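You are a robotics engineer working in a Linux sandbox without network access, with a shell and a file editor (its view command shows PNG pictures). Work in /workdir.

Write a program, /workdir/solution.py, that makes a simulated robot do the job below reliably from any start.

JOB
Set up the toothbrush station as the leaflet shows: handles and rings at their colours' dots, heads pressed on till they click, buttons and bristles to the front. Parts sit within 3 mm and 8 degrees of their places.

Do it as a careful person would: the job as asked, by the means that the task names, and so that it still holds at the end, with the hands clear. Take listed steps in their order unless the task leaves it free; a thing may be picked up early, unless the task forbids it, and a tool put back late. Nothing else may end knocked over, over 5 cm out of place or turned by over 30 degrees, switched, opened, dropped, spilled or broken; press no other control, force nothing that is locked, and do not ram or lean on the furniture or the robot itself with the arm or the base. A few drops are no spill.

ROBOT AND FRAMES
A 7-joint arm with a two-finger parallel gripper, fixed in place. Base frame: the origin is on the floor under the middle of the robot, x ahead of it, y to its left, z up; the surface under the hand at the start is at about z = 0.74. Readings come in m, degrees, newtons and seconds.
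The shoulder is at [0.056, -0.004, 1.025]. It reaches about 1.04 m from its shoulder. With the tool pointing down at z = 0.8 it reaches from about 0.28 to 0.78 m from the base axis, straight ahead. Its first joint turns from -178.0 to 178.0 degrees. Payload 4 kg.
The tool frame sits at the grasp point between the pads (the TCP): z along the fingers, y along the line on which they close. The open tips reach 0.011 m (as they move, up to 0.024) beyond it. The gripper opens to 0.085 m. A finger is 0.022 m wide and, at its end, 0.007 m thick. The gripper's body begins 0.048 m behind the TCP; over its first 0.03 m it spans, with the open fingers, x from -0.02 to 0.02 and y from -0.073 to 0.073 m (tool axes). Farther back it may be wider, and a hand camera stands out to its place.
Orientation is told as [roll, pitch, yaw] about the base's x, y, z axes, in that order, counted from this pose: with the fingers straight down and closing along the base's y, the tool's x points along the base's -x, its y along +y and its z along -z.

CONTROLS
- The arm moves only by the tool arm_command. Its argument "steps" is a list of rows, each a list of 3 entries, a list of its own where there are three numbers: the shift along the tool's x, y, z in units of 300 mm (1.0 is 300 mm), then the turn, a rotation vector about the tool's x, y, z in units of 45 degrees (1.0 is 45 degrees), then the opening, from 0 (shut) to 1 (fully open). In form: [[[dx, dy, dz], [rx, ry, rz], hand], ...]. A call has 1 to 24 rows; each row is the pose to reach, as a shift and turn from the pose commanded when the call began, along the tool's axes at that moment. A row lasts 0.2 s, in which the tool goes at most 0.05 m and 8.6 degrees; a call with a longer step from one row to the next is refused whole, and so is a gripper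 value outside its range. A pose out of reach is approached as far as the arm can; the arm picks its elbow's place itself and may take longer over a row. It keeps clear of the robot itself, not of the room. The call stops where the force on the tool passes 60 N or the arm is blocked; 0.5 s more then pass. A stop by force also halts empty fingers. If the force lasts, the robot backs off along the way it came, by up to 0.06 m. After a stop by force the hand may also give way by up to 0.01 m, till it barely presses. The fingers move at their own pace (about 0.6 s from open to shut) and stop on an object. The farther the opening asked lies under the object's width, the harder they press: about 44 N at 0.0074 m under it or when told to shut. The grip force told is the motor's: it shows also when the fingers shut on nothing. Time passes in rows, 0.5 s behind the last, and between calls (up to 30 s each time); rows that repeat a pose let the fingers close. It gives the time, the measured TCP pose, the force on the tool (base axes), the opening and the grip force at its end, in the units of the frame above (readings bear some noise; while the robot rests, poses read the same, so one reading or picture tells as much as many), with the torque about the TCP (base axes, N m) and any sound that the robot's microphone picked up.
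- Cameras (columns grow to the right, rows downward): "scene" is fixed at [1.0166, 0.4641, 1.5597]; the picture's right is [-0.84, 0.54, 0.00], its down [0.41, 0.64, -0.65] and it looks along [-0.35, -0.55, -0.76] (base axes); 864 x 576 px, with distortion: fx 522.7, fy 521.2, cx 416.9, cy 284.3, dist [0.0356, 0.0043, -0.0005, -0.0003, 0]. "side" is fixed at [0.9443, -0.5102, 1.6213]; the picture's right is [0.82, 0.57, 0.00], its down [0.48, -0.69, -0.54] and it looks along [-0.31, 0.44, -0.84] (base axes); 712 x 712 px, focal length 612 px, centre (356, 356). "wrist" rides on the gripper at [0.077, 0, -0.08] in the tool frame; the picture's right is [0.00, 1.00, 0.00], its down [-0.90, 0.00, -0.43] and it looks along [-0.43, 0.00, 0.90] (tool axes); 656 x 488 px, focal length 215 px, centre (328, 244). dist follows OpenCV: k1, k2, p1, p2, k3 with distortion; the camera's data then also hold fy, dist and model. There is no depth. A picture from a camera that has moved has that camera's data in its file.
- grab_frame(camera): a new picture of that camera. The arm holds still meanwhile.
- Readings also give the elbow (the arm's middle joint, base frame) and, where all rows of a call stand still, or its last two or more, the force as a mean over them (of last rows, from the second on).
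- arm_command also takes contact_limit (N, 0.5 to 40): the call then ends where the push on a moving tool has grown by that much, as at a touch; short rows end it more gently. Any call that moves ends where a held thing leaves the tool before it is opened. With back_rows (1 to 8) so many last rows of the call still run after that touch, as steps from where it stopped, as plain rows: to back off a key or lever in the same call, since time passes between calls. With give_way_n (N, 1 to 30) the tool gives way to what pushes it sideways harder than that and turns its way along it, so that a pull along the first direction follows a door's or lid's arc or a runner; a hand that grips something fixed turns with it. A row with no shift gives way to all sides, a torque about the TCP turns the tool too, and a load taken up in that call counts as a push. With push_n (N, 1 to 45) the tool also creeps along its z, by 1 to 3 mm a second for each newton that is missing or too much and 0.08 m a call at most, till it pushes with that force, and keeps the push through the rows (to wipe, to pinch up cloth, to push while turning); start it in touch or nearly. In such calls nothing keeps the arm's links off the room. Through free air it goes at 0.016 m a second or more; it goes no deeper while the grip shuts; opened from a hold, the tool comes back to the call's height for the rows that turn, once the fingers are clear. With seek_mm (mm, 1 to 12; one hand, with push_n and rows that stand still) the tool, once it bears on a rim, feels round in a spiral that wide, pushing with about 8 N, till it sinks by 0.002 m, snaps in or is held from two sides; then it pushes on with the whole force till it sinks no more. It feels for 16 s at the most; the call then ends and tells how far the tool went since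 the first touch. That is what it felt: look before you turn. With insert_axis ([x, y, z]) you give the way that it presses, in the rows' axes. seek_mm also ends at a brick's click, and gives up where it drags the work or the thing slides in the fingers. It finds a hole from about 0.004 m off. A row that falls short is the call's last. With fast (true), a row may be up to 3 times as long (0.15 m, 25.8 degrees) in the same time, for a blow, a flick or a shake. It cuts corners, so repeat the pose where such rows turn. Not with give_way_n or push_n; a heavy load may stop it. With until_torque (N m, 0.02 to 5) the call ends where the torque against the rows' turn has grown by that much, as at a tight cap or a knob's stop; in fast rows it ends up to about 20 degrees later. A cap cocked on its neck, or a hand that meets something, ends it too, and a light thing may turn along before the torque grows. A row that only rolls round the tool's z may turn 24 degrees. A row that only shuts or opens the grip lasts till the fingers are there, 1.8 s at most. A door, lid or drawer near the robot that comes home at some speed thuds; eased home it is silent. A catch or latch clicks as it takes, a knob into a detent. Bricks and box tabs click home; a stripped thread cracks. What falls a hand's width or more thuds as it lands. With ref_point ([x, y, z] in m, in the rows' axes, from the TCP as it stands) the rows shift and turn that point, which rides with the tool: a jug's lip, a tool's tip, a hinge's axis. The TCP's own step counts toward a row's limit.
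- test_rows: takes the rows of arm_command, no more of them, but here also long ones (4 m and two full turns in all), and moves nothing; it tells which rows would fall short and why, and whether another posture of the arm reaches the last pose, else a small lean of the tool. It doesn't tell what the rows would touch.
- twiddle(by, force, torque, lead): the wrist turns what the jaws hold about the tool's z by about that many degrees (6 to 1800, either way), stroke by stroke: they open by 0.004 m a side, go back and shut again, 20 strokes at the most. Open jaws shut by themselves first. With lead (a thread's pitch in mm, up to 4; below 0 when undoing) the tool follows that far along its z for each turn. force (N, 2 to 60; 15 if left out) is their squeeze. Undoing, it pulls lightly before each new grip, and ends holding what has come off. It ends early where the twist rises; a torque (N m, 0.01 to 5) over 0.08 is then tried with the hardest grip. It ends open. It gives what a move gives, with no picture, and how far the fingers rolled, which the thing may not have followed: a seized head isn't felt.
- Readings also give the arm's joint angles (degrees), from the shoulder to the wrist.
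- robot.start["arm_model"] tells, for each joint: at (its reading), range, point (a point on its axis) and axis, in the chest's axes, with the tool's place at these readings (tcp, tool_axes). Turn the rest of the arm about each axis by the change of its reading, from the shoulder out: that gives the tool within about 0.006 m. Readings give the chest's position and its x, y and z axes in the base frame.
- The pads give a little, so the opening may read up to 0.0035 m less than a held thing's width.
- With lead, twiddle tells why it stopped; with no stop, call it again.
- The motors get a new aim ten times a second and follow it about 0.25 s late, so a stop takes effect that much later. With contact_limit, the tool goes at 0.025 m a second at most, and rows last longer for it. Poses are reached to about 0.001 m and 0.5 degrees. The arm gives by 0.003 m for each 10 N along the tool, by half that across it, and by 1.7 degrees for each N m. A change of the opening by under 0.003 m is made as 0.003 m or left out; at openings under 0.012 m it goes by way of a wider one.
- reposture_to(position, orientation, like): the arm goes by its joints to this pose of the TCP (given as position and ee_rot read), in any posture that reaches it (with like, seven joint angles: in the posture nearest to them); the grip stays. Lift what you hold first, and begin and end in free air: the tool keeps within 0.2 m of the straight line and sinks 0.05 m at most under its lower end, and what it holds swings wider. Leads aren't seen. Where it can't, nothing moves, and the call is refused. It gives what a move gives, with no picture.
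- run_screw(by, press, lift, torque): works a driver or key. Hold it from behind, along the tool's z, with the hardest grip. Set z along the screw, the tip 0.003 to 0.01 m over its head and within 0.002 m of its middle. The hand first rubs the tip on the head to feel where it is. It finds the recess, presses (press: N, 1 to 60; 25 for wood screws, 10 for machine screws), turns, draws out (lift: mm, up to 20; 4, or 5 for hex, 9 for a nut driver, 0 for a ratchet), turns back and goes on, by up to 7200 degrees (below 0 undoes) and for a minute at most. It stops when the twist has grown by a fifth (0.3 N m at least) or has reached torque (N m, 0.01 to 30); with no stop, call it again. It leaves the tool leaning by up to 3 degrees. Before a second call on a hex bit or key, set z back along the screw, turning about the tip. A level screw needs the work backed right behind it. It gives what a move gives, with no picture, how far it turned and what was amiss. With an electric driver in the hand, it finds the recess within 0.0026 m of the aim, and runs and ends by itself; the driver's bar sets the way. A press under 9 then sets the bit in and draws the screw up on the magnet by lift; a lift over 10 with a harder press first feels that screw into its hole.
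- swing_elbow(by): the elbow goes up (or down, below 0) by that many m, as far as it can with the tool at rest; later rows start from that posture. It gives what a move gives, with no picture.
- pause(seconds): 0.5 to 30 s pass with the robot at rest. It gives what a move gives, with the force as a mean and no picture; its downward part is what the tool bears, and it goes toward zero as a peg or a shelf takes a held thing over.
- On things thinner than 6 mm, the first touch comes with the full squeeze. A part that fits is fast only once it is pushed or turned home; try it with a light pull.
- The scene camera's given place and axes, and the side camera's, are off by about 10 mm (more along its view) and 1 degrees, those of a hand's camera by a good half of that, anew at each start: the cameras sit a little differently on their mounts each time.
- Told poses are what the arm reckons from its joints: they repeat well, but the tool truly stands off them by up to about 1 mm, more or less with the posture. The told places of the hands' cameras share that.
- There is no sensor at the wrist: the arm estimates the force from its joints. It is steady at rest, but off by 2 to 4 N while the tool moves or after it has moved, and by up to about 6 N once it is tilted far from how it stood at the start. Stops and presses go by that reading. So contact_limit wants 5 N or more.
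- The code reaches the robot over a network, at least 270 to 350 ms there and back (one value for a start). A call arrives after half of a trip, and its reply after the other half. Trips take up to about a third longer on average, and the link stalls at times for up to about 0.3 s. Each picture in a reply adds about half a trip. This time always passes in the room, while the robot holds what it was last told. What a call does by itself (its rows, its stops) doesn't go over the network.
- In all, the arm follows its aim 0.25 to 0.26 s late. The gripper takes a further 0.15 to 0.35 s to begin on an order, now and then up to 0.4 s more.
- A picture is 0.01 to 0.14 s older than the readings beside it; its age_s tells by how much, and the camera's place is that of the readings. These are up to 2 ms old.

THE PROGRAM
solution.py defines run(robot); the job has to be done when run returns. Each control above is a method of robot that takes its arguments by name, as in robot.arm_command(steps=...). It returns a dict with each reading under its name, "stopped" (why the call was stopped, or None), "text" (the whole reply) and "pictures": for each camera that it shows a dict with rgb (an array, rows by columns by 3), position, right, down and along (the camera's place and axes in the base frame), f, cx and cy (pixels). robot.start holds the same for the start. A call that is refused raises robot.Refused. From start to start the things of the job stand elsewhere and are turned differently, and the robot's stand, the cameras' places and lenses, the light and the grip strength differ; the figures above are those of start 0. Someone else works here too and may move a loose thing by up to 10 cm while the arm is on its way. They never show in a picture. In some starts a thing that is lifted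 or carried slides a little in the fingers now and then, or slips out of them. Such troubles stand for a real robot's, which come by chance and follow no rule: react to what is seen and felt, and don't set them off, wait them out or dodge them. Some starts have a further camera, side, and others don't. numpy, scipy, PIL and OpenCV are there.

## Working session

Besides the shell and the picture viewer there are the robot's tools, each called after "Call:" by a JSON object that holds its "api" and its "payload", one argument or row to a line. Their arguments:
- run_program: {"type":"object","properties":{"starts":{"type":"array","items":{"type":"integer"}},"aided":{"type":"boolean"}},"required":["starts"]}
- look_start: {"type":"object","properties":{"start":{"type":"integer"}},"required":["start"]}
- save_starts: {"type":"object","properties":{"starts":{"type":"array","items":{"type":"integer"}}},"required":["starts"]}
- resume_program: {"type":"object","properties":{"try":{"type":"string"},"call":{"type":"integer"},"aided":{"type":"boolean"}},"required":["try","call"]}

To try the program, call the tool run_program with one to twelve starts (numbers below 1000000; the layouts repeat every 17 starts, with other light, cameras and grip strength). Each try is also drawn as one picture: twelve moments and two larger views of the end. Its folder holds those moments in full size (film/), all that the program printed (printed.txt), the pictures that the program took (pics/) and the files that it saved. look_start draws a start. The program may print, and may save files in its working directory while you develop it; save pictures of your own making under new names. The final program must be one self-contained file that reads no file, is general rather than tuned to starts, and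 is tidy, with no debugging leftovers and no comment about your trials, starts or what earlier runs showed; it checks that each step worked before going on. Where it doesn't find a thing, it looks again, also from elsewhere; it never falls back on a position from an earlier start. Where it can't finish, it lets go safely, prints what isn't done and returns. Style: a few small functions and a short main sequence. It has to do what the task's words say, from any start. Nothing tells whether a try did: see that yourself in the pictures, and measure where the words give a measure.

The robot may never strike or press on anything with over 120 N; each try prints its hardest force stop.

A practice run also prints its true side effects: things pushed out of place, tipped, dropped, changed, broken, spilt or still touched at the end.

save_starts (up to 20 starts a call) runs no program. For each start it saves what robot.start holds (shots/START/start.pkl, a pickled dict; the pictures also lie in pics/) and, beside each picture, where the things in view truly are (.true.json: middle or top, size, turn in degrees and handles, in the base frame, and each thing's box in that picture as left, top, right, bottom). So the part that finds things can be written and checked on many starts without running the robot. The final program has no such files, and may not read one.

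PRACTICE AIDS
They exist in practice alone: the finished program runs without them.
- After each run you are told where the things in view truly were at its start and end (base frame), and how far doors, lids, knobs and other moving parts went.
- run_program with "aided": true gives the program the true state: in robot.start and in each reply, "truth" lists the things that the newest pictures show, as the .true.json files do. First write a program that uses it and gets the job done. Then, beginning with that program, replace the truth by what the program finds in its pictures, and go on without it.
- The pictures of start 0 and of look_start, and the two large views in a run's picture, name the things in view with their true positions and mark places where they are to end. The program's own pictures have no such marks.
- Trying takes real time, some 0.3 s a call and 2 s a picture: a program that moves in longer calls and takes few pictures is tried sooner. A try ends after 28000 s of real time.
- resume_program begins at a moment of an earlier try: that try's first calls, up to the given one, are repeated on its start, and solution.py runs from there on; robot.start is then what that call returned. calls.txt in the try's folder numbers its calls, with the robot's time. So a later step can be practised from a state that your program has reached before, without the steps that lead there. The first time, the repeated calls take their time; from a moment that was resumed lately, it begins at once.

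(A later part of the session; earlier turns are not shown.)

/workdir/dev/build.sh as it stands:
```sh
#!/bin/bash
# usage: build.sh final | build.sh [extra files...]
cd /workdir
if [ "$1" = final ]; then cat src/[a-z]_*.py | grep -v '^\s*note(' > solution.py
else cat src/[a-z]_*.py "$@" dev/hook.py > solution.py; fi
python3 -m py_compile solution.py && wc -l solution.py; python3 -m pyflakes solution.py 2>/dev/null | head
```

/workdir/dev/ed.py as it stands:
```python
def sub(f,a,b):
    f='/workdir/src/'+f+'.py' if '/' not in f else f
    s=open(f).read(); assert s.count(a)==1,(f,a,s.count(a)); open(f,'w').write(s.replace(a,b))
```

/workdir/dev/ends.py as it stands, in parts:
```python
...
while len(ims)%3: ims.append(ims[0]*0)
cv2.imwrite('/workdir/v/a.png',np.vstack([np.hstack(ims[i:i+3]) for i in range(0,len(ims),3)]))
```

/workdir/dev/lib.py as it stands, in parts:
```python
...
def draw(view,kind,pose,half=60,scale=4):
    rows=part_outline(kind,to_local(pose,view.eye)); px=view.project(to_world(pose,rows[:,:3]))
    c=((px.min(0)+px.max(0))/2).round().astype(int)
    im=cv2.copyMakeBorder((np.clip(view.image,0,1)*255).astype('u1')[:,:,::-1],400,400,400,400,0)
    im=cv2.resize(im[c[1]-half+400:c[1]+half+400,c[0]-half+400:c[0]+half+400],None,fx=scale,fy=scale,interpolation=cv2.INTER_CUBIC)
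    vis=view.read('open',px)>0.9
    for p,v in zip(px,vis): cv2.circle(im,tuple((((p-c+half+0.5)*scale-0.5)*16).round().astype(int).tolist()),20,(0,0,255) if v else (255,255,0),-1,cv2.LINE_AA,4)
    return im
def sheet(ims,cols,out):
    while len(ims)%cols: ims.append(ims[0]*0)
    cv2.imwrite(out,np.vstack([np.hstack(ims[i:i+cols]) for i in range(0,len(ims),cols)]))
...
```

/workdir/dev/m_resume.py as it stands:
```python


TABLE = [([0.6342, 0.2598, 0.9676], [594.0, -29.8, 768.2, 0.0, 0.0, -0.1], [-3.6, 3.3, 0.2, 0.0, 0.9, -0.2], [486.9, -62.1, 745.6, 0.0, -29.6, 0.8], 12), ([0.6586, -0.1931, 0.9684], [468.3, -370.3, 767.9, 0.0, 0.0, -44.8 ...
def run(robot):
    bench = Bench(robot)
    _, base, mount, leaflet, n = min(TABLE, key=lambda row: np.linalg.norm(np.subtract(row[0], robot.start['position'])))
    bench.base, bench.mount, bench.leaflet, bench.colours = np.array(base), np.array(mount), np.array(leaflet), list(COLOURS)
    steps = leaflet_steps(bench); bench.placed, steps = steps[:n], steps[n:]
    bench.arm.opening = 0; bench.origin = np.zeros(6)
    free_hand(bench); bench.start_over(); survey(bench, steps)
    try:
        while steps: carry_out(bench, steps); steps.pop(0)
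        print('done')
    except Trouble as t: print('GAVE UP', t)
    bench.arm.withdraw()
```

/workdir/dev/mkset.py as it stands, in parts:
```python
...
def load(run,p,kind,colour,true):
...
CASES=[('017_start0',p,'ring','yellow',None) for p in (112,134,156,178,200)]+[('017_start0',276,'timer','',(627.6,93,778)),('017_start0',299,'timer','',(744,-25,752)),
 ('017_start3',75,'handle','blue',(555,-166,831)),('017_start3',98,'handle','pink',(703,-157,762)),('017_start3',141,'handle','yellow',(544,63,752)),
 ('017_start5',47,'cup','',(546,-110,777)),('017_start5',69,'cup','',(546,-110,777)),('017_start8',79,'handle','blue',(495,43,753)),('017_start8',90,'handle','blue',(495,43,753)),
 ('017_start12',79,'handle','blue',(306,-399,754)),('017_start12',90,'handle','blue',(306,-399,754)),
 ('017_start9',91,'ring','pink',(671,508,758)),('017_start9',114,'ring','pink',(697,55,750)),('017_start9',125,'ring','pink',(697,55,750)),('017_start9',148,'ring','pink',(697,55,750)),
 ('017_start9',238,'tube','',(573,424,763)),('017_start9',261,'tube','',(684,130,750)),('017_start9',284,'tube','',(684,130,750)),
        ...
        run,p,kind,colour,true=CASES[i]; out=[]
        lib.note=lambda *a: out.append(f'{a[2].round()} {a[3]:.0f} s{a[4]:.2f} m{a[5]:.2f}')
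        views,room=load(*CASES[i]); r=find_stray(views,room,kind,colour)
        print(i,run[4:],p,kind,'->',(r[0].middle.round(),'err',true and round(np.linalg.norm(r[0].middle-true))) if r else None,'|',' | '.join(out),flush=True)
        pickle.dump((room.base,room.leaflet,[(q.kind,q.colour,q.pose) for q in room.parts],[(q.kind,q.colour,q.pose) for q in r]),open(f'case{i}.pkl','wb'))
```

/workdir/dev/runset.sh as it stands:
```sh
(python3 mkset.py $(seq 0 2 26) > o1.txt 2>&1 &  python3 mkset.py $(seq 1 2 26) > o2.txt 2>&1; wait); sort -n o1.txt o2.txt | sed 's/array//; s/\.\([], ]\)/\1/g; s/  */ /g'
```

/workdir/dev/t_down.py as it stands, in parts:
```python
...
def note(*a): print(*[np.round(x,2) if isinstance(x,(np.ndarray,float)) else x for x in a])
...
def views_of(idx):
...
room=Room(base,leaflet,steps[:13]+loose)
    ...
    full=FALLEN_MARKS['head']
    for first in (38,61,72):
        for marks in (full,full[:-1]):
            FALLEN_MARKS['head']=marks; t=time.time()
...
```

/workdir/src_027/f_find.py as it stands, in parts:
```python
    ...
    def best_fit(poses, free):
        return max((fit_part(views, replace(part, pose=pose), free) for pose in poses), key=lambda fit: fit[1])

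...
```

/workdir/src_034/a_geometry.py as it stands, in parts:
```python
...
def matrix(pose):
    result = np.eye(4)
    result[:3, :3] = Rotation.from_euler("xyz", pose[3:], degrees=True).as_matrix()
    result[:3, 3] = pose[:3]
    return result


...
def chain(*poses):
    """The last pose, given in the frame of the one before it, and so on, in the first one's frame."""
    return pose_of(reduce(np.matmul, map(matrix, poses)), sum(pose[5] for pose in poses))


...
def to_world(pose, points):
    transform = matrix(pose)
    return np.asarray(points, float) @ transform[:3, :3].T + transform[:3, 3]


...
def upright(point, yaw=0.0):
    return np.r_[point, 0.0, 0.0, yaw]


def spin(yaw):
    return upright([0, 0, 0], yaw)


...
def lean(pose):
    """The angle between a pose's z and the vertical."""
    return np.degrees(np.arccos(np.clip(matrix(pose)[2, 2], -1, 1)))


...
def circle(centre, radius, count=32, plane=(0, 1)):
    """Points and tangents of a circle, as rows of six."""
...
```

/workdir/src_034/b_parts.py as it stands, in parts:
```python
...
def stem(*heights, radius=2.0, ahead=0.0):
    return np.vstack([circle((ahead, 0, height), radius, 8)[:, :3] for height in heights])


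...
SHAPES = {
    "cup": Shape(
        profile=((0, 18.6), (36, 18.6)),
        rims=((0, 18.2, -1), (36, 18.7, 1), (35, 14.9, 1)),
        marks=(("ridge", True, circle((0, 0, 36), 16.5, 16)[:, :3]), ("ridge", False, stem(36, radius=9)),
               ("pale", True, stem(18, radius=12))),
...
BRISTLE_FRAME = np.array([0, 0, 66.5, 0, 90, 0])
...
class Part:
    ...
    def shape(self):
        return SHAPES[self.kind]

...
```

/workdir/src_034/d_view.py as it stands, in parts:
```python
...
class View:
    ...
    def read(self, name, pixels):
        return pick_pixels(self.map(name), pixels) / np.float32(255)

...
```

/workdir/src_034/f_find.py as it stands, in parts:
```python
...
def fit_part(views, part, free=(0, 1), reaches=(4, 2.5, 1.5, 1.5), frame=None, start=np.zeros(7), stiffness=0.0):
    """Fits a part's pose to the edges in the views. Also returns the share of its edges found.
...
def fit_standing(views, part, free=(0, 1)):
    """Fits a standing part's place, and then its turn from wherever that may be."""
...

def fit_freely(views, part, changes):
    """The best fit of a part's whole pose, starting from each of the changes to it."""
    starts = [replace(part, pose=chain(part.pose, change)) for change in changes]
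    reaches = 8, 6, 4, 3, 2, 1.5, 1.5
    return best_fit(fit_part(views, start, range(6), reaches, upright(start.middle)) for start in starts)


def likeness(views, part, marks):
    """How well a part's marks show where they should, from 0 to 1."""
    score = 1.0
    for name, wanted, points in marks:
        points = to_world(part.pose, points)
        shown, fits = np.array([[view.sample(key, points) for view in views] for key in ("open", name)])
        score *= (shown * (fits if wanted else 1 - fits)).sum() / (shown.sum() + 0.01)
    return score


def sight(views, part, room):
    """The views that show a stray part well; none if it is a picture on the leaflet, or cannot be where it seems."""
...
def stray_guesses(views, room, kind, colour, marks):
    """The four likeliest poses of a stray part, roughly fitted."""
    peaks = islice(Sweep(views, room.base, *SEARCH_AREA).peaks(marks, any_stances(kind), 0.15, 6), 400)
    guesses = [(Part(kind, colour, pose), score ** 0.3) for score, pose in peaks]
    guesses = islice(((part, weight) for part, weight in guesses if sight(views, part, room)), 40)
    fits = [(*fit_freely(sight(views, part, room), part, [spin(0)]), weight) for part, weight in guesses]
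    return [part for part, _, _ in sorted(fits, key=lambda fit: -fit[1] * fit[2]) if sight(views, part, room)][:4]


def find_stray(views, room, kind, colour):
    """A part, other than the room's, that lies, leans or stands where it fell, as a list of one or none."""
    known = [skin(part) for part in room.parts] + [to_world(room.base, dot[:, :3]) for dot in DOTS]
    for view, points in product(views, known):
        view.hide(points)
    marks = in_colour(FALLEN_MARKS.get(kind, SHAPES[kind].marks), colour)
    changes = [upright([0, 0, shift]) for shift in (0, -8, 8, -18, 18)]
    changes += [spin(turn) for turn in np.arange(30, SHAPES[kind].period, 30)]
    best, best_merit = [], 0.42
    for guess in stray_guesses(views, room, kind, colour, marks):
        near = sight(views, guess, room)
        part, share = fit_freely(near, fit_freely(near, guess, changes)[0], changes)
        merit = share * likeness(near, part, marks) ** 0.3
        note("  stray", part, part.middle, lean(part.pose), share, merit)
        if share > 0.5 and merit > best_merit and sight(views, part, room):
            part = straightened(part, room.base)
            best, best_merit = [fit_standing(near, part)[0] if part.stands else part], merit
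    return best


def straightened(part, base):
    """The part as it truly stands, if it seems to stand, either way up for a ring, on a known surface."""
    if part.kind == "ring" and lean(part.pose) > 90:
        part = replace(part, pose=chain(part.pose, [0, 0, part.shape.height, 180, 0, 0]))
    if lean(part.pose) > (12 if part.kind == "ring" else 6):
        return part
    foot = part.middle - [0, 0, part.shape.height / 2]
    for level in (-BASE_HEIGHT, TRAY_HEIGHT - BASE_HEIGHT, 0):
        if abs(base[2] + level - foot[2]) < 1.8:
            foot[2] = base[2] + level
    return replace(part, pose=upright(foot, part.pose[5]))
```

```bash
cd /workdir && cp -r src src_035 && cd dev && python3 - <<'E'
from ed import sub
s=open('/workdir/src/f_find.py').read()
a=s.index('def fit_freely('); b=s.index('def likeness(')
s=s[:a]+'''def fit_freely(views, part):
    return fit_part(views, part, range(6), (8, 6, 4, 3, 2, 1.5, 1.5), upright(part.middle))


'''+s[b:]
s=s.replace('''        score *= (shown * (fits if wanted else 1 - fits)).sum() / (shown.sum() + 0.01)
    return score
''','''        lain_on = name == "bristles" and matrix(part.pose)[2, 0] < -0.6
        score *= 0.0 if lain_on else (shown * (fits if wanted else 1 - fits)).sum() / (shown.sum() + 0.01)
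    return score


def fit_stray(views, part, marks):
    """The fit whose edges and marks show best, from starts along and round the part's axis, and its merit."""
    changes = [upright([0, 0, shift]) for shift in (0, -8, 8, -18, 18)]
    changes += [spin(turn) for turn in np.arange(30, part.shape.period, 30)]
    for _ in range(2):
        fits = [fit_freely(views, replace(part, pose=chain(part.pose, change))) for change in changes]
        part, merit = best_fit((fitted, share * likeness(views, fitted, marks) ** 0.3) for fitted, share in fits)
    note("  stray", part, part.middle, lean(part.pose), matrix(part.pose)[2, 0], merit)
    return part, merit
''')
s=s.replace("fit_freely(sight(views, part, room), part, [spin(0)]), weight)","fit_freely(sight(views, part, room), part), weight)")
a=s.index('    changes = [upright([0, 0, shift]) for shift in (0, -8, 8, -18, 18)]\n    changes += [spin(turn) for turn in np.arange(30, SHAPES[kind].period, 30)]'); b=s.index('def straightened(')
s=s[:a]+'''    searches = [(marks, 0.42)] + [(marks[:-1], 0.58)] * (kind == "head")  # a head may lie on its bristles
    for marks, least in searches:
        guesses = stray_guesses(views, room, kind, colour, marks)
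        fits = [fit_stray(sight(views, guess, room), guess, marks) for guess in guesses]
        part, merit = best_fit(fit for fit in fits if sight(views, fit[0], room))
        if merit > least:
            near, part = sight(views, part, room), straightened(part, room.base)
            return [fit_standing(near, part)[0] if part.stands else part]
    return []


'''+s[b:]
open('/workdir/src/f_find.py','w').write(s)
E
sed -n '/^def fit_freely/,/^def straightened/p' ../src/f_find.py
sed -i 's/for marks in (full,full\[:-1\]):/for marks in (full,):/; s/for first in (38,61,72):/for first in (11,38,61,72,95,147):/' t_down.py
sed -i 's/ s{a\[4\]:.2f} m/ f{a[4]:.2f} m/' mkset.py
(python3 t_down.py > o3.txt 2>&1; cat o3.txt; bash runset.sh) 2>&1 | cut -c1-260
```

```text
def fit_freely(views, part):
    return fit_part(views, part, range(6), (8, 6, 4, 3, 2, 1.5, 1.5), upright(part.middle))


def likeness(views, part, marks):
    """How well a part's marks show where they should, from 0 to 1."""
    score = 1.0
    for name, wanted, points in marks:
        points = to_world(part.pose, points)
        shown, fits = np.array([[view.sample(key, points) for view in views] for key in ("open", name)])
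        lain_on = name == "bristles" and matrix(part.pose)[2, 0] < -0.6
        score *= 0.0 if lain_on else (shown * (fits if wanted else 1 - fits)).sum() / (shown.sum() + 0.01)
    return score


def fit_stray(views, part, marks):
    """The fit whose edges and marks show best, from starts along and round the part's axis, and its merit."""
    changes = [upright([0, 0, shift]) for shift in (0, -8, 8, -18, 18)]
    changes += [spin(turn) for turn in np.arange(30, part.shape.period, 30)]
    for _ in range(2):
        fits = [fit_freely(views, replace(part, pose=chain(part.pose, change))) for change in changes]
        part, merit = best_fit((fitted, share * likeness(views, fitted, marks) ** 0.3) for fitted, share in fits)
    note("  stray", part, part.middle, lean(part.pose), matrix(part.pose)[2, 0], merit)
    return part, merit


def sight(views, part, room):
    """The views that show a stray part well; none if it is a picture on the leaflet, or cannot be where it seems."""
    axis = to_world(part.pose, [[0, 0, 0], [0, 0, part.shape.height]])
    if box_gap(axis, room.leaflet, *LEAFLET_BOX).min() == 0 or skin(part)[:, 2].min() < room.base[2] - BASE_HEIGHT - 4:
        return []
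    near = nearest_views(views, part, 0.6)
    return near if len(near) > 1 else []


def stray_guesses(views, room, kind, colour, marks):
    """The four likeliest poses of a stray part, roughly fitted."""
    peaks = islice(Sweep(views, room.base, *SEARCH_AREA).peaks(marks, any_stances(kind), 0.15, 6), 400)
    guesses = [(Part(kind, colour, pose), score ** 0.3) for score, pose in peaks]
    guesses = islice(((part, weight) for part, weight in guesses if sight(views, part, room)), 40)
    fits = [(*fit_freely(sight(views, part, room), part), weight) for part, weight in guesses]
    return [part for part, _, _ in sorted(fits, key=lambda fit: -fit[1] * fit[2]) if sight(views, part, room)][:4]


def find_stray(views, room, kind, colour):
    """A part, other than the room's, that lies, leans or stands where it fell, as a list of one or none."""
    known = [skin(part) for part in room.parts] + [to_world(room.base, dot[:, :3]) for dot in DOTS]
    for view, points in product(views, known):
        view.hide(points)
    marks = in_colour(FALLEN_MARKS.get(kind, SHAPES[kind].marks), colour)
    searches = [(marks, 0.42)] + [(marks[:-1], 0.58)] * (kind == "head")  # a head may lie on its bristles
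    for marks, least in searches:
        guesses = stray_guesses(views, room, kind, colour, marks)
        fits = [fit_stray(sight(views, guess, room), guess, marks) for guess in guesses]
        part, merit = best_fit(fit for fit in fits if sight(views, fit[0], room))
        if merit > least:
            near, part = sight(views, part, room), straightened(part, room.base)
            return [fit_standing(near, part)[0] if part.stands else part]
    return []


def straightened(part, base):
  stray head [631.08 218.53 783.86] 0.37 -0.0 0.69
  stray head [629.39 181.56 755.64] 89.69 0.72 0.42
  stray head [629.39 181.56 755.65] 89.68 0.72 0.42
  stray head [629.39 181.55 755.63] 89.72 0.72 0.42
11 5 [(array([631.4, 218.7, 784.7]), np.float64(0.0), array([ 1.  , -0.04, -0.  ]), array([ 0., -0.,  1.]))] 29
  stray head [734.7  -30.95 747.57] 84.97 1.0 0.44
  stray head [734.29 -29.33 745.9 ] 91.99 0.99 0.47
  stray head [734.29 -29.33 745.9 ] 92.0 0.99 0.47
38 5 [(array([734.3, -29.3, 745.9]), np.float64(92.0), array([0.14, 0.04, 0.99]), array([-0.01,  1.  , -0.03]))] 26
  stray head [738.53 -65.64 748.86] 84.63 -0.99 0.7
  stray head [738.53 -65.65 748.89] 84.6 -0.99 0.69
  stray head [738.54 -65.64 748.83] 84.64 -0.99 0.7
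  stray head [ 479.13 -118.87  747.94] 83.95 -0.51 0.53
61 5 [(array([738.5, -65.6, 748.8]), np.float64(84.6), array([-0.04,  0.1 , -0.99]), array([0.08, 0.99, 0.09]))] 49
  stray head [738.55 -65.76 749.5 ] 85.66 -1.0 0.7
  stray head [738.55 -65.76 749.5 ] 85.65 -1.0 0.7
  stray head [ 484.52 -235.11  753.54] 83.2 -0.5 0.46
  stray head [492.52 -96.83 762.17] 112.14 0.47 0.47
72 5 [(array([738.6, -65.8, 749.5]), np.float64(85.6), array([-0.04,  0.08, -1.  ]), array([0.08, 0.99, 0.08]))] 57
  stray head [738.43 -65.56 748.86] 85.07 -1.0 0.68
  stray head [491.62 -99.51 763.24] 108.67 0.45 0.44
  stray head [ 482.23 -124.39  752.48] 83.18 -0.49 0.53
  stray head [ 489.86 -138.68  768.92] 125.68 -0.63 0.47
95 5 [(array([738.4, -65.6, 748.9]), np.float64(85.1), array([-0.03,  0.09, -1.  ]), array([0.08, 0.99, 0.09]))] 54
  stray head [738.08 -66.13 744.59] 92.96 1.0 0.72
  stray head [738.09 -66.11 744.57] 92.95 1.0 0.72
  stray head [ 485.77 -185.04  749.07] 101.01 -0.49 0.5
  stray head [ 493.74 -113.33  768.23] 106.94 0.85 0.41
147 5 [(array([738.1, -66.1, 744.6]), np.float64(93.0), array([0.03, 0.05, 1.  ]), array([ 0.08,  1.  , -0.05]))] 48
0 start0 112 ring -> None | 
1 start0 134 ring -> None | [583 203 803] 167 f-0.22 m0.07
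2 start0 156 ring -> None | 
3 start0 178 ring -> None | 
4 start0 200 ring -> None | 
5 start0 276 timer -> (([628, 93, 778]), 'err', 0) | [628 93 778] 60 f-0.85 m0.50 | [628 93 778] 60 f-0.84 m0.51 | [627 93 778] 119 f-0.85 m0.50 | [628 93 778] 60 f-0.85 m0.50
6 start0 299 timer -> (([744, -24, 752]), 'err', 1) | [744 -24 752] 90 f-0.99 m0.61 | [744 -24 752] 90 f-0.99 m0.61 | [744 -24 752] 90 f-1.00 m0.62
7 start3 75 handle -> (([ 556, -166, 831]), 'err', 1) | [ 555 -166 830] 12 f0.12 m0.77 | [ 555 -166 830] 12 f0.12 m0.77 | [ 556 -166 831] 12 f0.11 m0.78 | [ 556 -166 831] 12 f0.11 m0.78
8 start3 98 handle -> (([ 703, -157, 762]), 'err', 0) | [ 703 -157 762] 92 f-0.47 m0.66 | [ 703 -157 762] 92 f-0.46 m0.66 | [ 690 -182 763] 84 f0.32 m0.48 | [ 690 -182 763] 84 f-0.99 m0.49
9 start3 141 handle -> (([545, 62, 753]), 'err', 2) | [545 62 753] 91 f0.73 m0.64 | [544 61 752] 91 f-0.10 m0.60 | [556 -10 777] 75 f0.80 m0.39 | [542 30 751] 80 f0.46 m0.46
10 start5 47 cup -> (([ 546, -109, 776]), 'err', 1) | [ 546 -109 777] 37 f-0.55 m0.77 | [ 546 -109 777] 37 f-0.59 m0.77 | [ 546 -109 777] 37 f-0.60 m0.76 | [ 546 -109 776] 36 f-0.56 m0.78
11 start5 69 cup -> (([ 546, -109, 776]), 'err', 1) | [ 546 -109 776] 36 f-0.59 m0.84 | [ 546 -109 776] 36 f-0.57 m0.84 | [ 546 -109 776] 36 f-0.56 m0.84 | [ 546 -109 776] 36 f-0.51 m0.84
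12 start8 79 handle -> (([496, 43, 755]), 'err', 2) | [496 43 755] 90 f-1.00 m0.82 | [496 43 755] 90 f-1.00 m0.82 | [496 43 755] 90 f-1.00 m0.82 | [496 43 755] 90 f-1.00 m0.82
13 start8 90 handle -> (([496, 42, 754]), 'err', 2) | [496 42 754] 91 f-0.81 m0.82 | [496 42 754] 91 f-0.81 m0.82 | [496 42 754] 91 f-0.78 m0.82 | [496 42 754] 91 f-0.78 m0.82
14 start12 79 handle -> (([ 306, -399, 755]), 'err', 1) | [ 306 -399 755] 91 f-0.86 m0.76 | [ 306 -399 755] 91 f-0.86 m0.77 | [ 306 -399 755] 91 f-0.86 m0.77 | [ 306 -399 755] 91 f-0.89 m0.78
15 start12 90 handle -> (([ 306, -400, 756]), 'err', 2) | [ 306 -400 756] 92 f-1.00 m0.88 | [ 306 -400 756] 92 f-0.81 m0.88 | [ 306 -400 756] 92 f-0.78 m0.88 | [ 306 -400 756] 92 f-1.00 m0.88
16 start9 91 ring -> (([669, 508, 758]), 'err', 2) | [669 508 758] 89 f-1.00 m0.64 | [669 508 758] 89 f-1.00 m0.64 | [671 509 759] 105 f-0.96 m0.52 | [671 508 759] 78 f-0.98 m0.51
17 start9 114 ring -> (([697, 59, 748]), 'err', 4) | [697 59 748] 110 f-0.93 m0.47 | [696 55 749] 89 f-0.99 m0.45 | [697 55 750] 91 f-0.96 m0.44 | [696 56 748] 74 f-0.95 m0.31
18 start9 125 ring -> (([696, 56, 748]), 'err', 2) | [696 56 748] 89 f-0.99 m0.55 | [696 56 748] 89 f-1.00 m0.54 | [697 57 748] 90 f-0.89 m0.41 | [696 57 748] 77 f-0.88 m0.33
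19 start9 148 ring -> (([697, 55, 749]), 'err', 1) | [697 55 749] 92 f-0.99 m0.49 | [697 55 749] 88 f-1.00 m0.46 | [697 55 749] 92 f-0.99 m0.51 | [697 55 749] 88 f-0.99 m0.46
20 start9 238 tube -> (([573, 424, 763]), 'err', 1) | [573 424 763] 87 f-0.57 m0.91 | [573 424 763] 87 f0.57 m0.91 | [573 424 763] 87 f-0.57 m0.91 | [573 424 763] 87 f0.57 m0.91
21 start9 261 tube -> (([686, 130, 752]), 'err', 3) | [686 130 752] 95 f0.98 m0.69 | [686 130 752] 95 f-0.98 m0.68 | [686 130 752] 95 f-0.98 m0.69 | [647 66 767] 74 f-0.35 m0.37
22 start9 284 tube -> (([685, 129, 751]), 'err', 2) | [685 129 751] 95 f-0.98 m0.71 | [685 129 751] 95 f-0.98 m0.71 | [685 129 751] 95 f-0.98 m0.71 | [647 71 763] 74 f-0.45 m0.42
23 start357 111 head -> (([676, 298, 755]), 'err', 0) | [676 298 755] 89 f-0.07 m0.83 | [676 298 755] 89 f-0.07 m0.83 | [676 298 755] 89 f-0.07 m0.83 | [676 298 755] 89 f-0.07 m0.83
24 start357 123 head -> (([748, 41, 746]), 'err', 1) | [748 41 746] 90 f-0.09 m0.82 | [748 41 746] 90 f-0.09 m0.82 | [748 41 746] 90 f-0.09 m0.82 | [748 41 746] 90 f-0.09 m0.82
25 start357 134 head -> (([748, 42, 747]), 'err', 1) | [748 42 747] 91 f-0.08 m0.75 | [748 42 747] 91 f-0.06 m0.74 | [748 42 747] 91 f-0.07 m0.75 | [748 42 747] 91 f-0.06 m0.74
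26 start357 145 head -> (([748, 41, 747]), 'err', 1) | [748 41 747] 90 f-0.09 m0.77 | [748 41 747] 90 f-0.08 m0.77 | [748 41 747] 90 f-0.08 m0.77 | [748 41 747] 90 f-0.08 m0.77
```

```bash
cd /workdir/dev && cat > t_marks.py <<'E'
from t_down import *
import mkset
lib.note=lambda *a: None
cases=[]
room.parts.append(Part('head','',upright([631.2,218.7,748.2],-3)))
for first in (11,38,61):
    v=views_of(range(first,first+11)); f=find_stray(v,room,'head','')
    if first==11: room.parts.pop()
    if f: cases.append((first,sight(v,f[0],room),f[0]))
for i in (23,24):
    v,r=mkset.load(*mkset.CASES[i]); p=Part(*pickle.load(open(f'case{i}.pkl','rb'))[3][0]); cases.append((i,sight(v,p,r),p))
tests=[('bump',stem(4,16,radius=3)),('bump',stem(32,48,66,radius=1)),('bump',stem(30,42,54,radius=1)),('bump',stem(10,44,radius=13)),('pale',stem(8,24)),('bristles',stem(66,radius=3,ahead=8)),
 ('bristles',to_world(BRISTLE_FRAME,stem(9,radius=4.8))),('bristles',to_world(BRISTLE_FRAME,stem(9,radius=4))),('bristles',to_world(BRISTLE_FRAME,stem(7,radius=3.5))),('bristles',stem(62,71,radius=2,ahead=9))]
ims=[]
for n,v,p in cases:
    print(n,round(matrix(p.pose)[2,0],2),round(lean(p.pose)),[round(float(likeness(v,replace(p,pose=np.zeros(6)),[(a if a!='bristles' else 'bristles',True,to_world(p.pose,b))])),2) for a,b in tests])
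    ims+=[draw(w,'head',p.pose,40,4) for w in v[:3]]
sheet(ims,3,'/workdir/v/a.png')
E
python3 t_marks.py
```

```text
11 0.72 90 [1.0, 0.93, 1.0, 0.35, 1.0, 0.39, 0.22, 0.25, 0.32, 0.11]
38 0.99 92 [0.94, 0.78, 1.0, 0.24, 1.0, 0.5, 0.9, 0.8, 0.69, 0.85]
61 -0.99 85 [0.96, 1.0, 1.0, 0.25, 1.0, 0.0, 0.0, 0.0, 0.0, 0.0]
23 -0.07 89 [1.0, 1.0, 1.0, 0.3, 1.0, 0.96, 0.98, 1.0, 1.0, 0.87]
24 -0.09 90 [0.97, 1.0, 1.0, 0.25, 1.0, 0.98, 1.0, 1.0, 1.0, 0.99]
```

View /workdir/v/a.png

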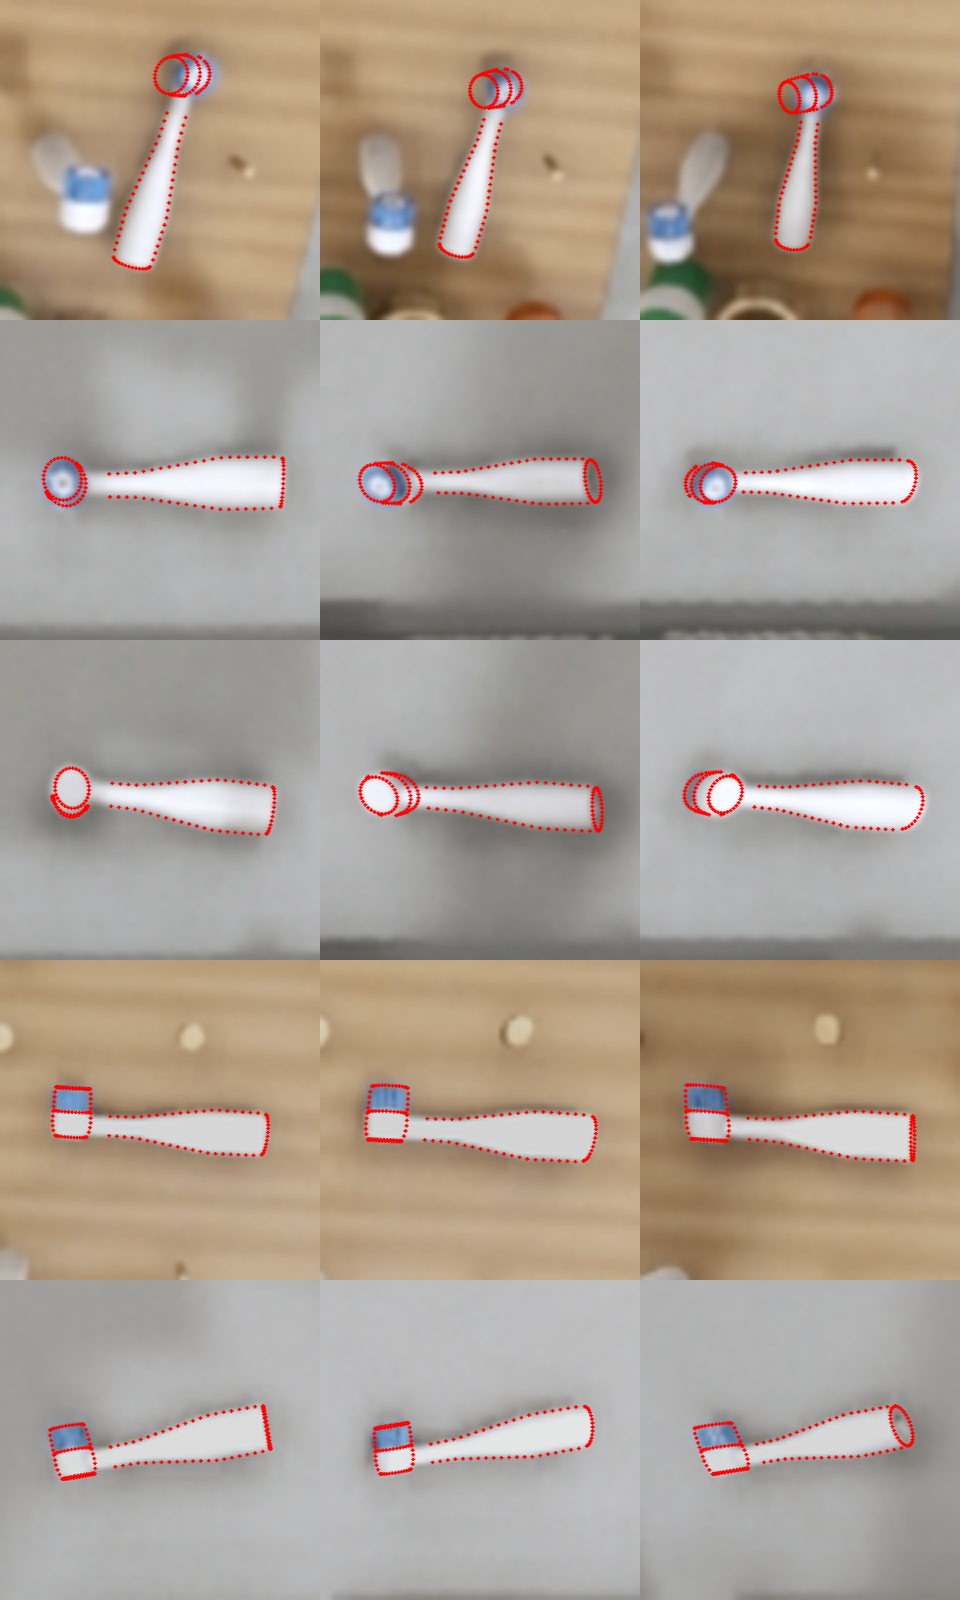

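```bash
cd /workdir/dev && python3 - <<'E'
from ed import sub
sub('b_parts','("bump", True, stem(32, 48, 66, radius=1))','("bump", True, stem(30, 42, 54, radius=1))')
sub('b_parts','''("pale", True, stem(8, 24)),
             ("bristles", True, stem(66, radius=3, ahead=8))),''','''("pale", True, stem(8, 24)),
             ("bristles", True, circle((9, 0, 66.5), 4.8, 8, (1, 2))[:, :3])),''')
sub('f_find','''        lain_on = name == "bristles" and matrix(part.pose)[2, 0] < -0.6
        score *= 0.0 if lain_on else (shown * (fits if wanted else 1 - fits)).sum() / (shown.sum() + 0.01)
''','''        score *= (shown * (fits if wanted else 1 - fits)).sum() / (shown.sum() + 0.01)
        if name == "bristles" and wanted == (matrix(part.pose)[2, 0] < -0.6):  # they show unless it lies on them
            return 0.0
''')
sub('f_find','''    searches = [(marks, 0.42)] + [(marks[:-1], 0.58)] * (kind == "head")  # a head may lie on its bristles
    for marks, least in searches:
''','''    face_down = [(name, wanted and name != "bristles", points) for name, wanted, points in marks]
    for marks, least in [(marks, 0.42)] + [(face_down, 0.58)] * (kind == "head"):
''')
E
sed -i 's/^        for marks in (full,):/        if first==11: room.parts.append(Part("head","",upright([631.2,218.7,748.2],-3)))\n        if first==38: room.parts.pop()\n        for marks in (full,):/' t_down.py
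(python3 t_down.py > o3.txt 2>&1 &  python3 mkset.py 23 24 25 26 > o1.txt; wait; cat o3.txt o1.txt) 2>&1 | cut -c1-260
```

```text
  stray head [629.   180.84 753.68] 93.61 1.0 0.54
  stray head [629.04 180.86 753.83] 93.35 1.0 0.55
  stray head [628.99 180.86 753.6 ] 93.75 1.0 0.54
11 5 [(array([629. , 180.9, 753.8]), np.float64(93.4), array([ 0.05, -0.05,  1.  ]), array([ 0.98, -0.21, -0.06]))] 25
  stray head [734.28 -29.34 745.93] 92.0 0.99 0.61
  stray head [734.28 -29.33 745.9 ] 92.02 0.99 0.61
  stray head [734.27 -29.36 745.96] 91.98 0.99 0.61
  stray head [734.28 -29.33 745.91] 91.99 0.99 0.6
38 5 [(array([734.3, -29.3, 745.9]), np.float64(92.0), array([0.14, 0.04, 0.99]), array([-0.01,  1.  , -0.04]))] 26
  stray head [738.54 -65.65 748.88] 84.62 -0.99 0.69
  stray head [738.53 -65.65 748.89] 84.61 -0.99 0.69
  stray head [738.54 -65.66 748.89] 84.6 -0.99 0.69
  stray head [497.33 129.48 756.68] 42.98 -0.64 0.09
61 5 [(array([738.5, -65.7, 748.9]), np.float64(84.6), array([-0.04,  0.1 , -0.99]), array([0.08, 0.99, 0.09]))] 53
  stray head [738.55 -65.77 749.51] 85.66 -1.0 0.69
  stray head [738.55 -65.76 749.51] 85.64 -1.0 0.69
  stray head [492.16 -95.61 762.16] 111.77 -0.69 0.42
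  stray head [492.18 -95.66 762.13] 111.78 -0.69 0.42
72 5 [(array([738.6, -65.8, 749.5]), np.float64(85.6), array([-0.04,  0.08, -1.  ]), array([0.08, 0.99, 0.08]))] 55
  stray head [738.43 -65.56 748.86] 85.08 -1.0 0.68
  stray head [ 480.75 -109.71  751.71] 67.87 -0.65 0.49
  stray head [ 489.86 -138.68  768.92] 125.68 -0.63 0.47
  stray head [484.49 -84.71 750.15] 99.41 -0.96 0.43
95 5 [(array([738.4, -65.6, 748.9]), np.float64(85.1), array([-0.03,  0.09, -1.  ]), array([0.08, 0.99, 0.09]))] 58
  stray head [738.26 -65.74 748.86] 85.79 -1.0 0.72
  stray head [738.25 -65.73 748.85] 85.79 -1.0 0.72
  stray head [738.25 -65.73 748.85] 85.79 -1.0 0.72
  stray head [738.26 -65.73 748.86] 85.79 -1.0 0.71
147 5 [(array([738.3, -65.7, 748.9]), np.float64(85.8), array([-0.03,  0.08, -1.  ]), array([0.08, 0.99, 0.07]))] 59
23 start357 111 head -> (array([676., 298., 755.]), 'err', 0) | [676. 298. 755.] 89 f-0.07 m0.84 | [676. 298. 755.] 89 f-0.07 m0.84 | [676. 298. 755.] 89 f-0.07 m0.84 | [676. 298. 755.] 89 f-0.07 m0.84
24 start357 123 head -> (array([748.,  41., 746.]), 'err', 1) | [748.  41. 746.] 90 f-0.09 m0.82 | [748.  41. 746.] 90 f-0.09 m0.82 | [748.  41. 746.] 90 f-0.09 m0.82 | [748.  41. 746.] 90 f-0.09 m0.83
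25 start357 134 head -> (array([748.,  42., 747.]), 'err', 1) | [748.  42. 747.] 91 f-0.08 m0.77 | [748.  42. 747.] 91 f-0.07 m0.77 | [748.  42. 747.] 91 f-0.06 m0.76 | [748.  42. 747.] 91 f-0.06 m0.76
26 start357 145 head -> (array([748.,  41., 747.]), 'err', 1) | [748.  41. 747.] 90 f-0.09 m0.79 | [748.  41. 747.] 90 f-0.08 m0.79 | [748.  41. 747.] 90 f-0.08 m0.79 | [748.  41. 747.] 90 f-0.08 m0.79
```

```bash
cd /workdir && dev/build.sh dev/m_resume.py
```

```text
1606 solution.py
```

Call:
{"api": "resume_program", "payload": {
  "try": "034_start500",
  "call": 808
}}

```text
start 500: the program ran to its end; ended at 2436 s after 466 calls; force stops 0; side effects: none; picture: runs/038_start500/film.png
truly, at the start (base frame, m): drip cup middle [0.642, -0.394, 0.766], turned 176.0 degrees; teal brush handle middle [0.581, -0.277, 0.829], turned 94.0 degrees; teal marker ring middle [0.711, 0.214, 0.752], turned 87.0 degrees; drip cup middle [0.704, -0.286, 0.766], turned -160.0 degrees; pink brush handle middle [0.589, -0.405, 0.829], turned 94.0 degrees; pink marker ring middle [0.717, 0.342, 0.752], turned 87.0 degrees; drip cup middle [0.636, -0.331, 0.766], turned 6.0 degrees; blue brush handle middle [0.577, -0.213, 0.829], turned 94.0 degrees; blue marker ring middle [0.708, 0.15, 0.752], turned 87.0 degrees; drip cup middle [0.717, -0.213, 0.766], turned 111.0 degrees; yellow brush handle middle [0.585, -0.341, 0.829], turned 94.0 degrees; yellow marker ring middle [0.699, 0.273, 0.752], turned 104.0 degrees; mint toothpaste tube middle [0.568, 0.237, 0.811], turned 129.0 degrees; sand timer middle [0.553, 0.153, 0.79], turned -66.0 degrees; brush head middle [0.63, 0.154, 0.784], turned 87.0 degrees; brush head middle [0.633, 0.218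, 0.784], turned 87.0 degrees
truly, at the end (base frame, m): drip cup middle [0.594, 0.054, 0.764], turned -114.0 degrees; teal brush handle middle [0.591, -0.113, 0.831], turned 96.0 degrees; teal marker ring middle [0.592, -0.113, 0.889], turned 126.0 degrees; drip cup middle [0.592, -0.057, 0.764], turned -180.0 degrees; pink brush handle middle [0.591, -0.057, 0.831], turned 90.0 degrees; pink marker ring middle [0.591, -0.057, 0.889], turned 48.0 degrees; drip cup middle [0.592, -0.002, 0.764], turned 76.0 degrees; blue brush handle middle [0.591, -0.002, 0.831], turned 91.0 degrees; blue marker ring middle [0.591, -0.002, 0.889], turned 62.0 degrees; drip cup middle [0.592, -0.114, 0.764], turned -142.0 degrees; yellow brush handle middle [0.593, 0.054, 0.831], turned 94.0 degrees; yellow marker ring middle [0.593, 0.054, 0.889], turned 93.0 degrees; mint toothpaste tube middle [0.654, -0.085, 0.809], turned 90.0 degrees; sand timer middle [0.653, 0.026, 0.788], turned -85.0 degrees; brush head middle [0.595, 0.054, 0.93], turned 90.0 degrees; brush head middle [0.594, -0.113, 0.93], turned 90.0 degrees
done
```

```bash
cd /workdir; cut -c1-200 runs/038_start500/log.txt | grep -v "^   " | head -80; cat dev/ends.py
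```

```text
c33 p11 survey 
c33 p11 TROUBLE missing Counter({('head', ''): 1})
c59 p22   stray head [628.7 181.9 755.1] 88.63 0.99 0.41
c59 p22   stray head [629.8 181.6 755.9] 90.63 0.78 0.41
c59 p22   stray head [628.9 181.8 756.7] 86.10 -0.97 0.57
c59 p22   stray head [628.9 181.8 756.6] 86.29 -0.96 0.58
c59 p22   stray head [489.1 -236.3 754.0] 94.73 -0.81 0.39
c59 p22   stray head [519.7 -141.8 796.7] 45.15 -0.69 0.42
c59 p22 survey 
c59 p22 TROUBLE missing Counter({('head', ''): 1})
c84 p33   stray head [629.5 181.3 754.5] 92.27 0.99 0.60
c84 p33   stray head [629.5 181.3 754.5] 92.28 0.99 0.60
c84 p33 survey 
c84 p33 RECOVER plan_standing_up head [629.5 181.3 754.5] 92.28 None inf None None 13.00
c84 p33 plan head 0.39 [631.4 218.3 820.8 0.0 0.0 0.3] [593.9 -113.8 966.3 0.0 0.0 -0.1]
c87 p34 take head [0.3 0.2 0.0 0.0 0.0 -1.8] 0.84
c99 p34   gripped 12.80 25.00 [0.5 -0.1 -0.3 0.2 -0.1 -0.2]
c105 p36   held [-0.5 -0.4 -1.3] [-0.2 -0.2 -0.0] 0.66 12.80 [-0.6 -0.0 -72.3 -0.2 0.1 0.2]
c111 p36   push (0, 0) [0.4 0.2 2.9 0.1 -0.4 0.3] [-1.1 0.0 1.8] True
c112 p36     HEARD snap
c112 p36   press 20 [596.4 -113.9 964.5 0.3 -0.5 -0.0] [-1.6 -0.3 0.7] snap
c115 p37   check [-1.2 0.6 0.0 0.0 0.0 0.7] 0.73
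c115 p37 RECOVER plan_standing_up head [629.5 181.3 754.5] 92.28 head 1.52 [608.4 185.3 776.8 0.0 10.0 -10.7] [736.0 -7.3 768.7 0.0 6.7 -90.1] 13.00
c118 p38 take head [-0.0 0.3 0.0 0.0 0.0 0.0] 0.67
c127 p38   gripped 13.60 25.00 [0.2 0.2 -0.3 0.2 -0.2 -0.1]
c133 p38   stood [0.5 0.1 -1.4 0.4 -0.1 -0.2] [-1.7 -0.7 0.6] 13.60
c167 p49 survey 
c167 p49 TROUBLE missing Counter({('head', ''): 1})
c193 p60   stray head [737.9 -30.5 747.0] 91.10 0.99 0.68
c193 p60   stray head [737.9 -30.5 746.9] 91.12 0.99 0.68
c193 p60   stray head [739.8 -46.3 776.9] 162.68 0.18 0.31
c193 p60   stray head [739.4 -39.3 765.7] 139.34 0.61 0.28
c193 p60 survey 
c193 p60 RECOVER plan_standing_up head [737.9 -30.5 747.0] 91.10 head 1.90 [737.4 -9.0 768.8 0.0 -10.0 91.2] [751.9 24.2 768.8 0.0 -7.9 -45.1] 13.00
c196 p61 take head [-0.0 -0.2 0.0 0.0 0.0 0.0] 0.64
c206 p61   gripped 13.60 24.60 [0.1 0.0 0.3 -0.0 -0.0 -0.1]
c211 p61   stood [0.0 -0.4 -0.3 0.3 0.0 -0.3] [-0.9 0.2 1.7] 13.60
c245 p72 survey 
c245 p72 TROUBLE missing Counter({('head', ''): 1})
c272 p83   stray head [735.8 39.5 748.0] 89.74 1.00 0.60
c272 p83   stray head [735.8 39.5 748.0] 89.74 0.99 0.60
c272 p83 survey 
c272 p83 RECOVER plan_standing_up head [735.8 39.5 748.0] 89.74 head 3.79 [741.0 34.0 767.6 0.0 -50.0 -46.2] [735.9 -80.4 769.3 0.0 39.7 89.9] 13.00
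c275 p84 take head [-0.1 1.1 0.0 0.0 0.0 -0.0] 0.63
c287 p84   gripped 13.60 24.70 [-0.2 -0.1 0.5 -0.0 0.3 -0.1]
c293 p84   stood [0.2 0.4 0.5 -0.5 0.4 -0.5] [-0.5 2.0 0.7] 13.60
c325 p95 survey 
c325 p95 plan head 0.42 [634.5 282.5 820.8 0.0 0.0 -3.0] [594.0 -57.8 966.3 0.0 0.0 -0.1]
c328 p96 take head [0.2 -0.2 0.0 0.0 0.0 0.9] 0.86
c335 p96   gripped 12.80 24.50 [-0.0 -0.1 0.0 -0.2 -0.2 0.2]
c342 p98   held [-0.6 -0.1 -1.7] [-0.4 -0.2 -0.0] 0.70 12.80 [-0.2 0.0 -72.6 0.2 0.2 359.8]
c344 p98   push (0, 0) [1.0 -0.3 8.5 0.0 -0.2 0.2] [-1.4 -1.0 -0.2] True
c345 p98     HEARD snap
c345 p98   press 20 [596.0 -58.0 965.3 0.2 -0.6 0.3] [-0.7 -0.5 2.4] snap
c348 p99   check [-1.1 0.8 0.0 0.0 0.0 2.7] 0.76
c348 p99 plan head 0.91 [637.4 346.5 821.7 0.0 -5.0 -3.1] [593.6 -1.8 967.2 0.0 -5.0 -0.1]
c351 p100 take head [-0.3 -0.2 0.0 0.0 0.0 0.2] 0.77
c363 p100   gripped 12.80 24.90 [-0.3 0.4 0.0 0.1 0.2 0.3]
c370 p102   held [-0.4 -0.5 -1.7] [-0.5 -0.3 -0.0] 0.64 12.80 [-5.3 -0.0 -73.3 -0.1 4.8 359.7]
c376 p102   push (0, 0) [0.8 -0.6 2.8 0.1 -0.1 -0.2] [-1.3 -0.1 1.9] True
c377 p102     HEARD snap
c377 p102   press 20 [596.6 -1.5 965.7 0.7 -5.6 0.0] [-1.9 2.1 1.3] snap
c380 p103   check [-1.3 -0.2 0.0 0.0 0.0 0.5] 0.76
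c380 p103 plan head 2.14 [736.1 -99.2 812.8 0.0 0.0 86.2] [594.1 54.2 966.3 0.0 0.0 -0.1]
c383 p104 take head [-0.5 0.1 0.0 0.0 0.0 -0.8] 0.65
c395 p104   gripped 12.80 24.60 [0.2 0.5 -0.7 -0.0 -0.0 -0.4]
c402 p106   held [-0.0 0.1 -1.7] [-0.2 -0.6 0.0] 0.70 12.80 [-0.5 0.0 -71.9 0.0 0.0 360.4]
c404 p106   push (0, 0) [0.6 0.2 8.2 0.0 -0.2 0.3] [-0.7 1.0 -1.2] True
c405 p106     HEARD snap
c405 p106   press 20 [597.5 53.8 965.2 0.3 -0.0 -0.2] [-1.4 0.5 1.8] snap
c408 p107   check [-0.2 0.2 0.0 0.0 0.0 1.3] 0.83
c408 p107 plan timer 0.23 [553.0 153.1 838.4 0.0 0.0 19.9] [655.1 26.1 836.4 0.0 0.0 -0.1]
c411 p108 take timer [0.6 -0.0 0.0 0.0 0.0 0.0] 0.82
c416 p108   gripped 24.80 25.10 [0.0 -0.1 0.4 0.1 -0.2 -0.1]
c423 p110   held [0.2 -0.6 -0.2] [-0.3 -0.1 -0.0] 0.88 24.80 [-0.3 -0.0 -90.6 -0.2 0.2 -19.9]
c423 p110   seat [-0.5 -0.1] 0.75
c429 p110   push (0, 0) [0.2 -0.3 -0.1 0.0 0.4 0.2] [-1.0 -1.2 4.5] False
c432 p111   check [-0.8 0.2 0.0 0.0 0.0 0.0] 0.67
c432 p111 plan tube 2.03 [568.2 237.6 884.7 0.0 0.0 -50.7] [654.9 -85.9 882.7 0.0 0.0 -90.1]
c436 p112 take tube [0.3 -0.0 0.0 0.0 0.0 0.1] 0.89
import sys,glob,cv2,numpy as np
# ends.py RUNPREFIX -> v/a.png : the station in each try's last film frame
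ims=[]
for d in sorted(glob.glob(f'/workdir/runs/{sys.argv[1]}_*')):
    fs=sorted(glob.glob(d+'/film/*.png')); im=cv2.imread(fs[-1]); 
    hsv=cv2.cvtColor(im,cv2.COLOR_BGR2HSV).astype(int)
    first=cv2.imread(fs[0]).astype(int)
    ch=np.abs(im.astype(int)-first).sum(-1)>90
    m=((hsv[...,0]>105)&(hsv[...,0]<125)&(hsv[...,1]>140)&(hsv[...,2]>60)&ch).astype(np.uint8)
    n,l,s,c=cv2.connectedComponentsWithStats(m); k=1+np.argmax(s[1:,4]); x,y=c[k].astype(int)
    h=im.shape[0]/576
    pad=cv2.copyMakeBorder(im,300,300,300,300,0); r=int(85*h)
    crop=pad[300+y-int(r*1.1):300+y+int(r*.75),300+x-int(r*1.1):300+x+int(r*.8)]
    crop=cv2.resize(crop,(460,448),interpolation=cv2.INTER_CUBIC)
    cv2.putText(crop,d[-8:],(3,14),0,0.5,(0,0,255),1); ims.append(crop)
print(im.shape)
while len(ims)%3: ims.append(ims[0]*0)
cv2.imwrite('/workdir/v/a.png',np.vstack([np.hstack(ims[i:i+3]) for i in range(0,len(ims),3)]))
```

```bash
cd /workdir && dev/build.sh final && python3 dev/lint.py; awk 'length>120' solution.py | head; grep -n "note\b\|pickle\|open(" solution.py | head; cat src/e_base.py; cp solution.py solution_039.py; cp -r src src_039
```

```text
1536 solution.py
long fit_edges 30
undefined []
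161 functions
# ---------------------------------------------------------------- finding the base

DOTS = [circle((DOT_AHEAD, y, 0), 7, 20) for y in SLOTS]
BASE_OUTLINE = np.vstack([circle((0, y, 0), HOLE_RADIUS) for y in SLOTS] + DOTS
                         + [circle((x, y, 0), radius) for x, y, radius in FRONT_HOLES.values()])


def fit_base(views, base, free, reaches):
    """Fits the wrist camera's mount (values 0 to 5) and the base's pose (6 to 11) to views of the base."""
    def project(values, view, points):
        view.set_mount(values[:6])
        return view.project(to_world(values[6:], points))

    values, share = fit_edges(views, np.r_[views[0].mount, base], free, lambda *_: BASE_OUTLINE, project, reaches)
    for view in views:
        view.set_mount(values[:6])
    return values[6:], share


def find_base(view):
    """The base's rough pose, from pairs of its holes and then its whole outline, or None."""
    sweep = Sweep([view], upright([0, 0, TABLE_HEIGHT + BASE_HEIGHT]), (-100, 1000), (-900, 900))
    marks = [("edges", True, circle(0, HOLE_RADIUS)[:, :3]), ("edges", False, circle(0, HOLE_RADIUS + 7)[:, :3])]
    holes = [pose[:3] for _, pose in islice(sweep.peaks(marks, [np.zeros(6)], 0.2, 15), 16)]
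    guesses = [chain(upright((start + end) / 2, wrap(bearing(end - start) - 90)), upright([0, -(low + high) / 2, 0]))
               for (start, end), (low, high) in product(permutations(holes, 2), combinations(SLOTS, 2))
               if abs(apart(start, end) / (high - low) - 1) < 0.08]
    guesses.sort(key=lambda pose: -view.sample("edges", to_world(pose, BASE_OUTLINE[:, :3])).mean())
    pose, share = best_fit(fit_base([view], pose, range(6, 12), (4, 3, 2, 1.5, 1.5)) for pose in guesses[:24])
    note("find_base", share)
    return upright(np.r_[pose[:2], sweep.frame[2]], pose[5]) if share > 0.8 else None


def read_dots(views, base):
    """The colour of each slot's dot."""
    spots = to_world(base, [circle((DOT_AHEAD, y, 0), 2.5, 8)[:, :3] for y in SLOTS])
    scores = np.mean([[view.sample(colour, spots).mean(1) for colour in COLOURS] for view in views], 0).T
    return [COLOURS[index] for index in linear_sum_assignment(-scores)[1]]


def find_leaflet(views, base):
    """The leaflet's pose, and the share of its edges found."""
    def project(values, view, points):
        return view.project(to_world(values, points))

    corners = [(0, side * LEAFLET_HALF_WIDTH, height) for side, height in ((-1, 170), (-1, 0), (1, 0), (1, 170))]
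    edges = [line(start, end, 24) for start, end in zip(corners, corners[1:])]
    marks = [("edges", True, edge[:, :3]) for edge in edges]
    stances = [LEAFLET_STANCE + spin(turn) for turn in range(-8, 9)]
    peaks = islice(Sweep(views, base, (-280, -40), (-460, 460)).peaks(marks, stances, 0, 8), 8)
    return best_fit(fit_edges(views, pose, (0, 1, 5), lambda *_: np.vstack(edges), project, (4, 3, 2, 1.5))
                    for _, pose in peaks)
```

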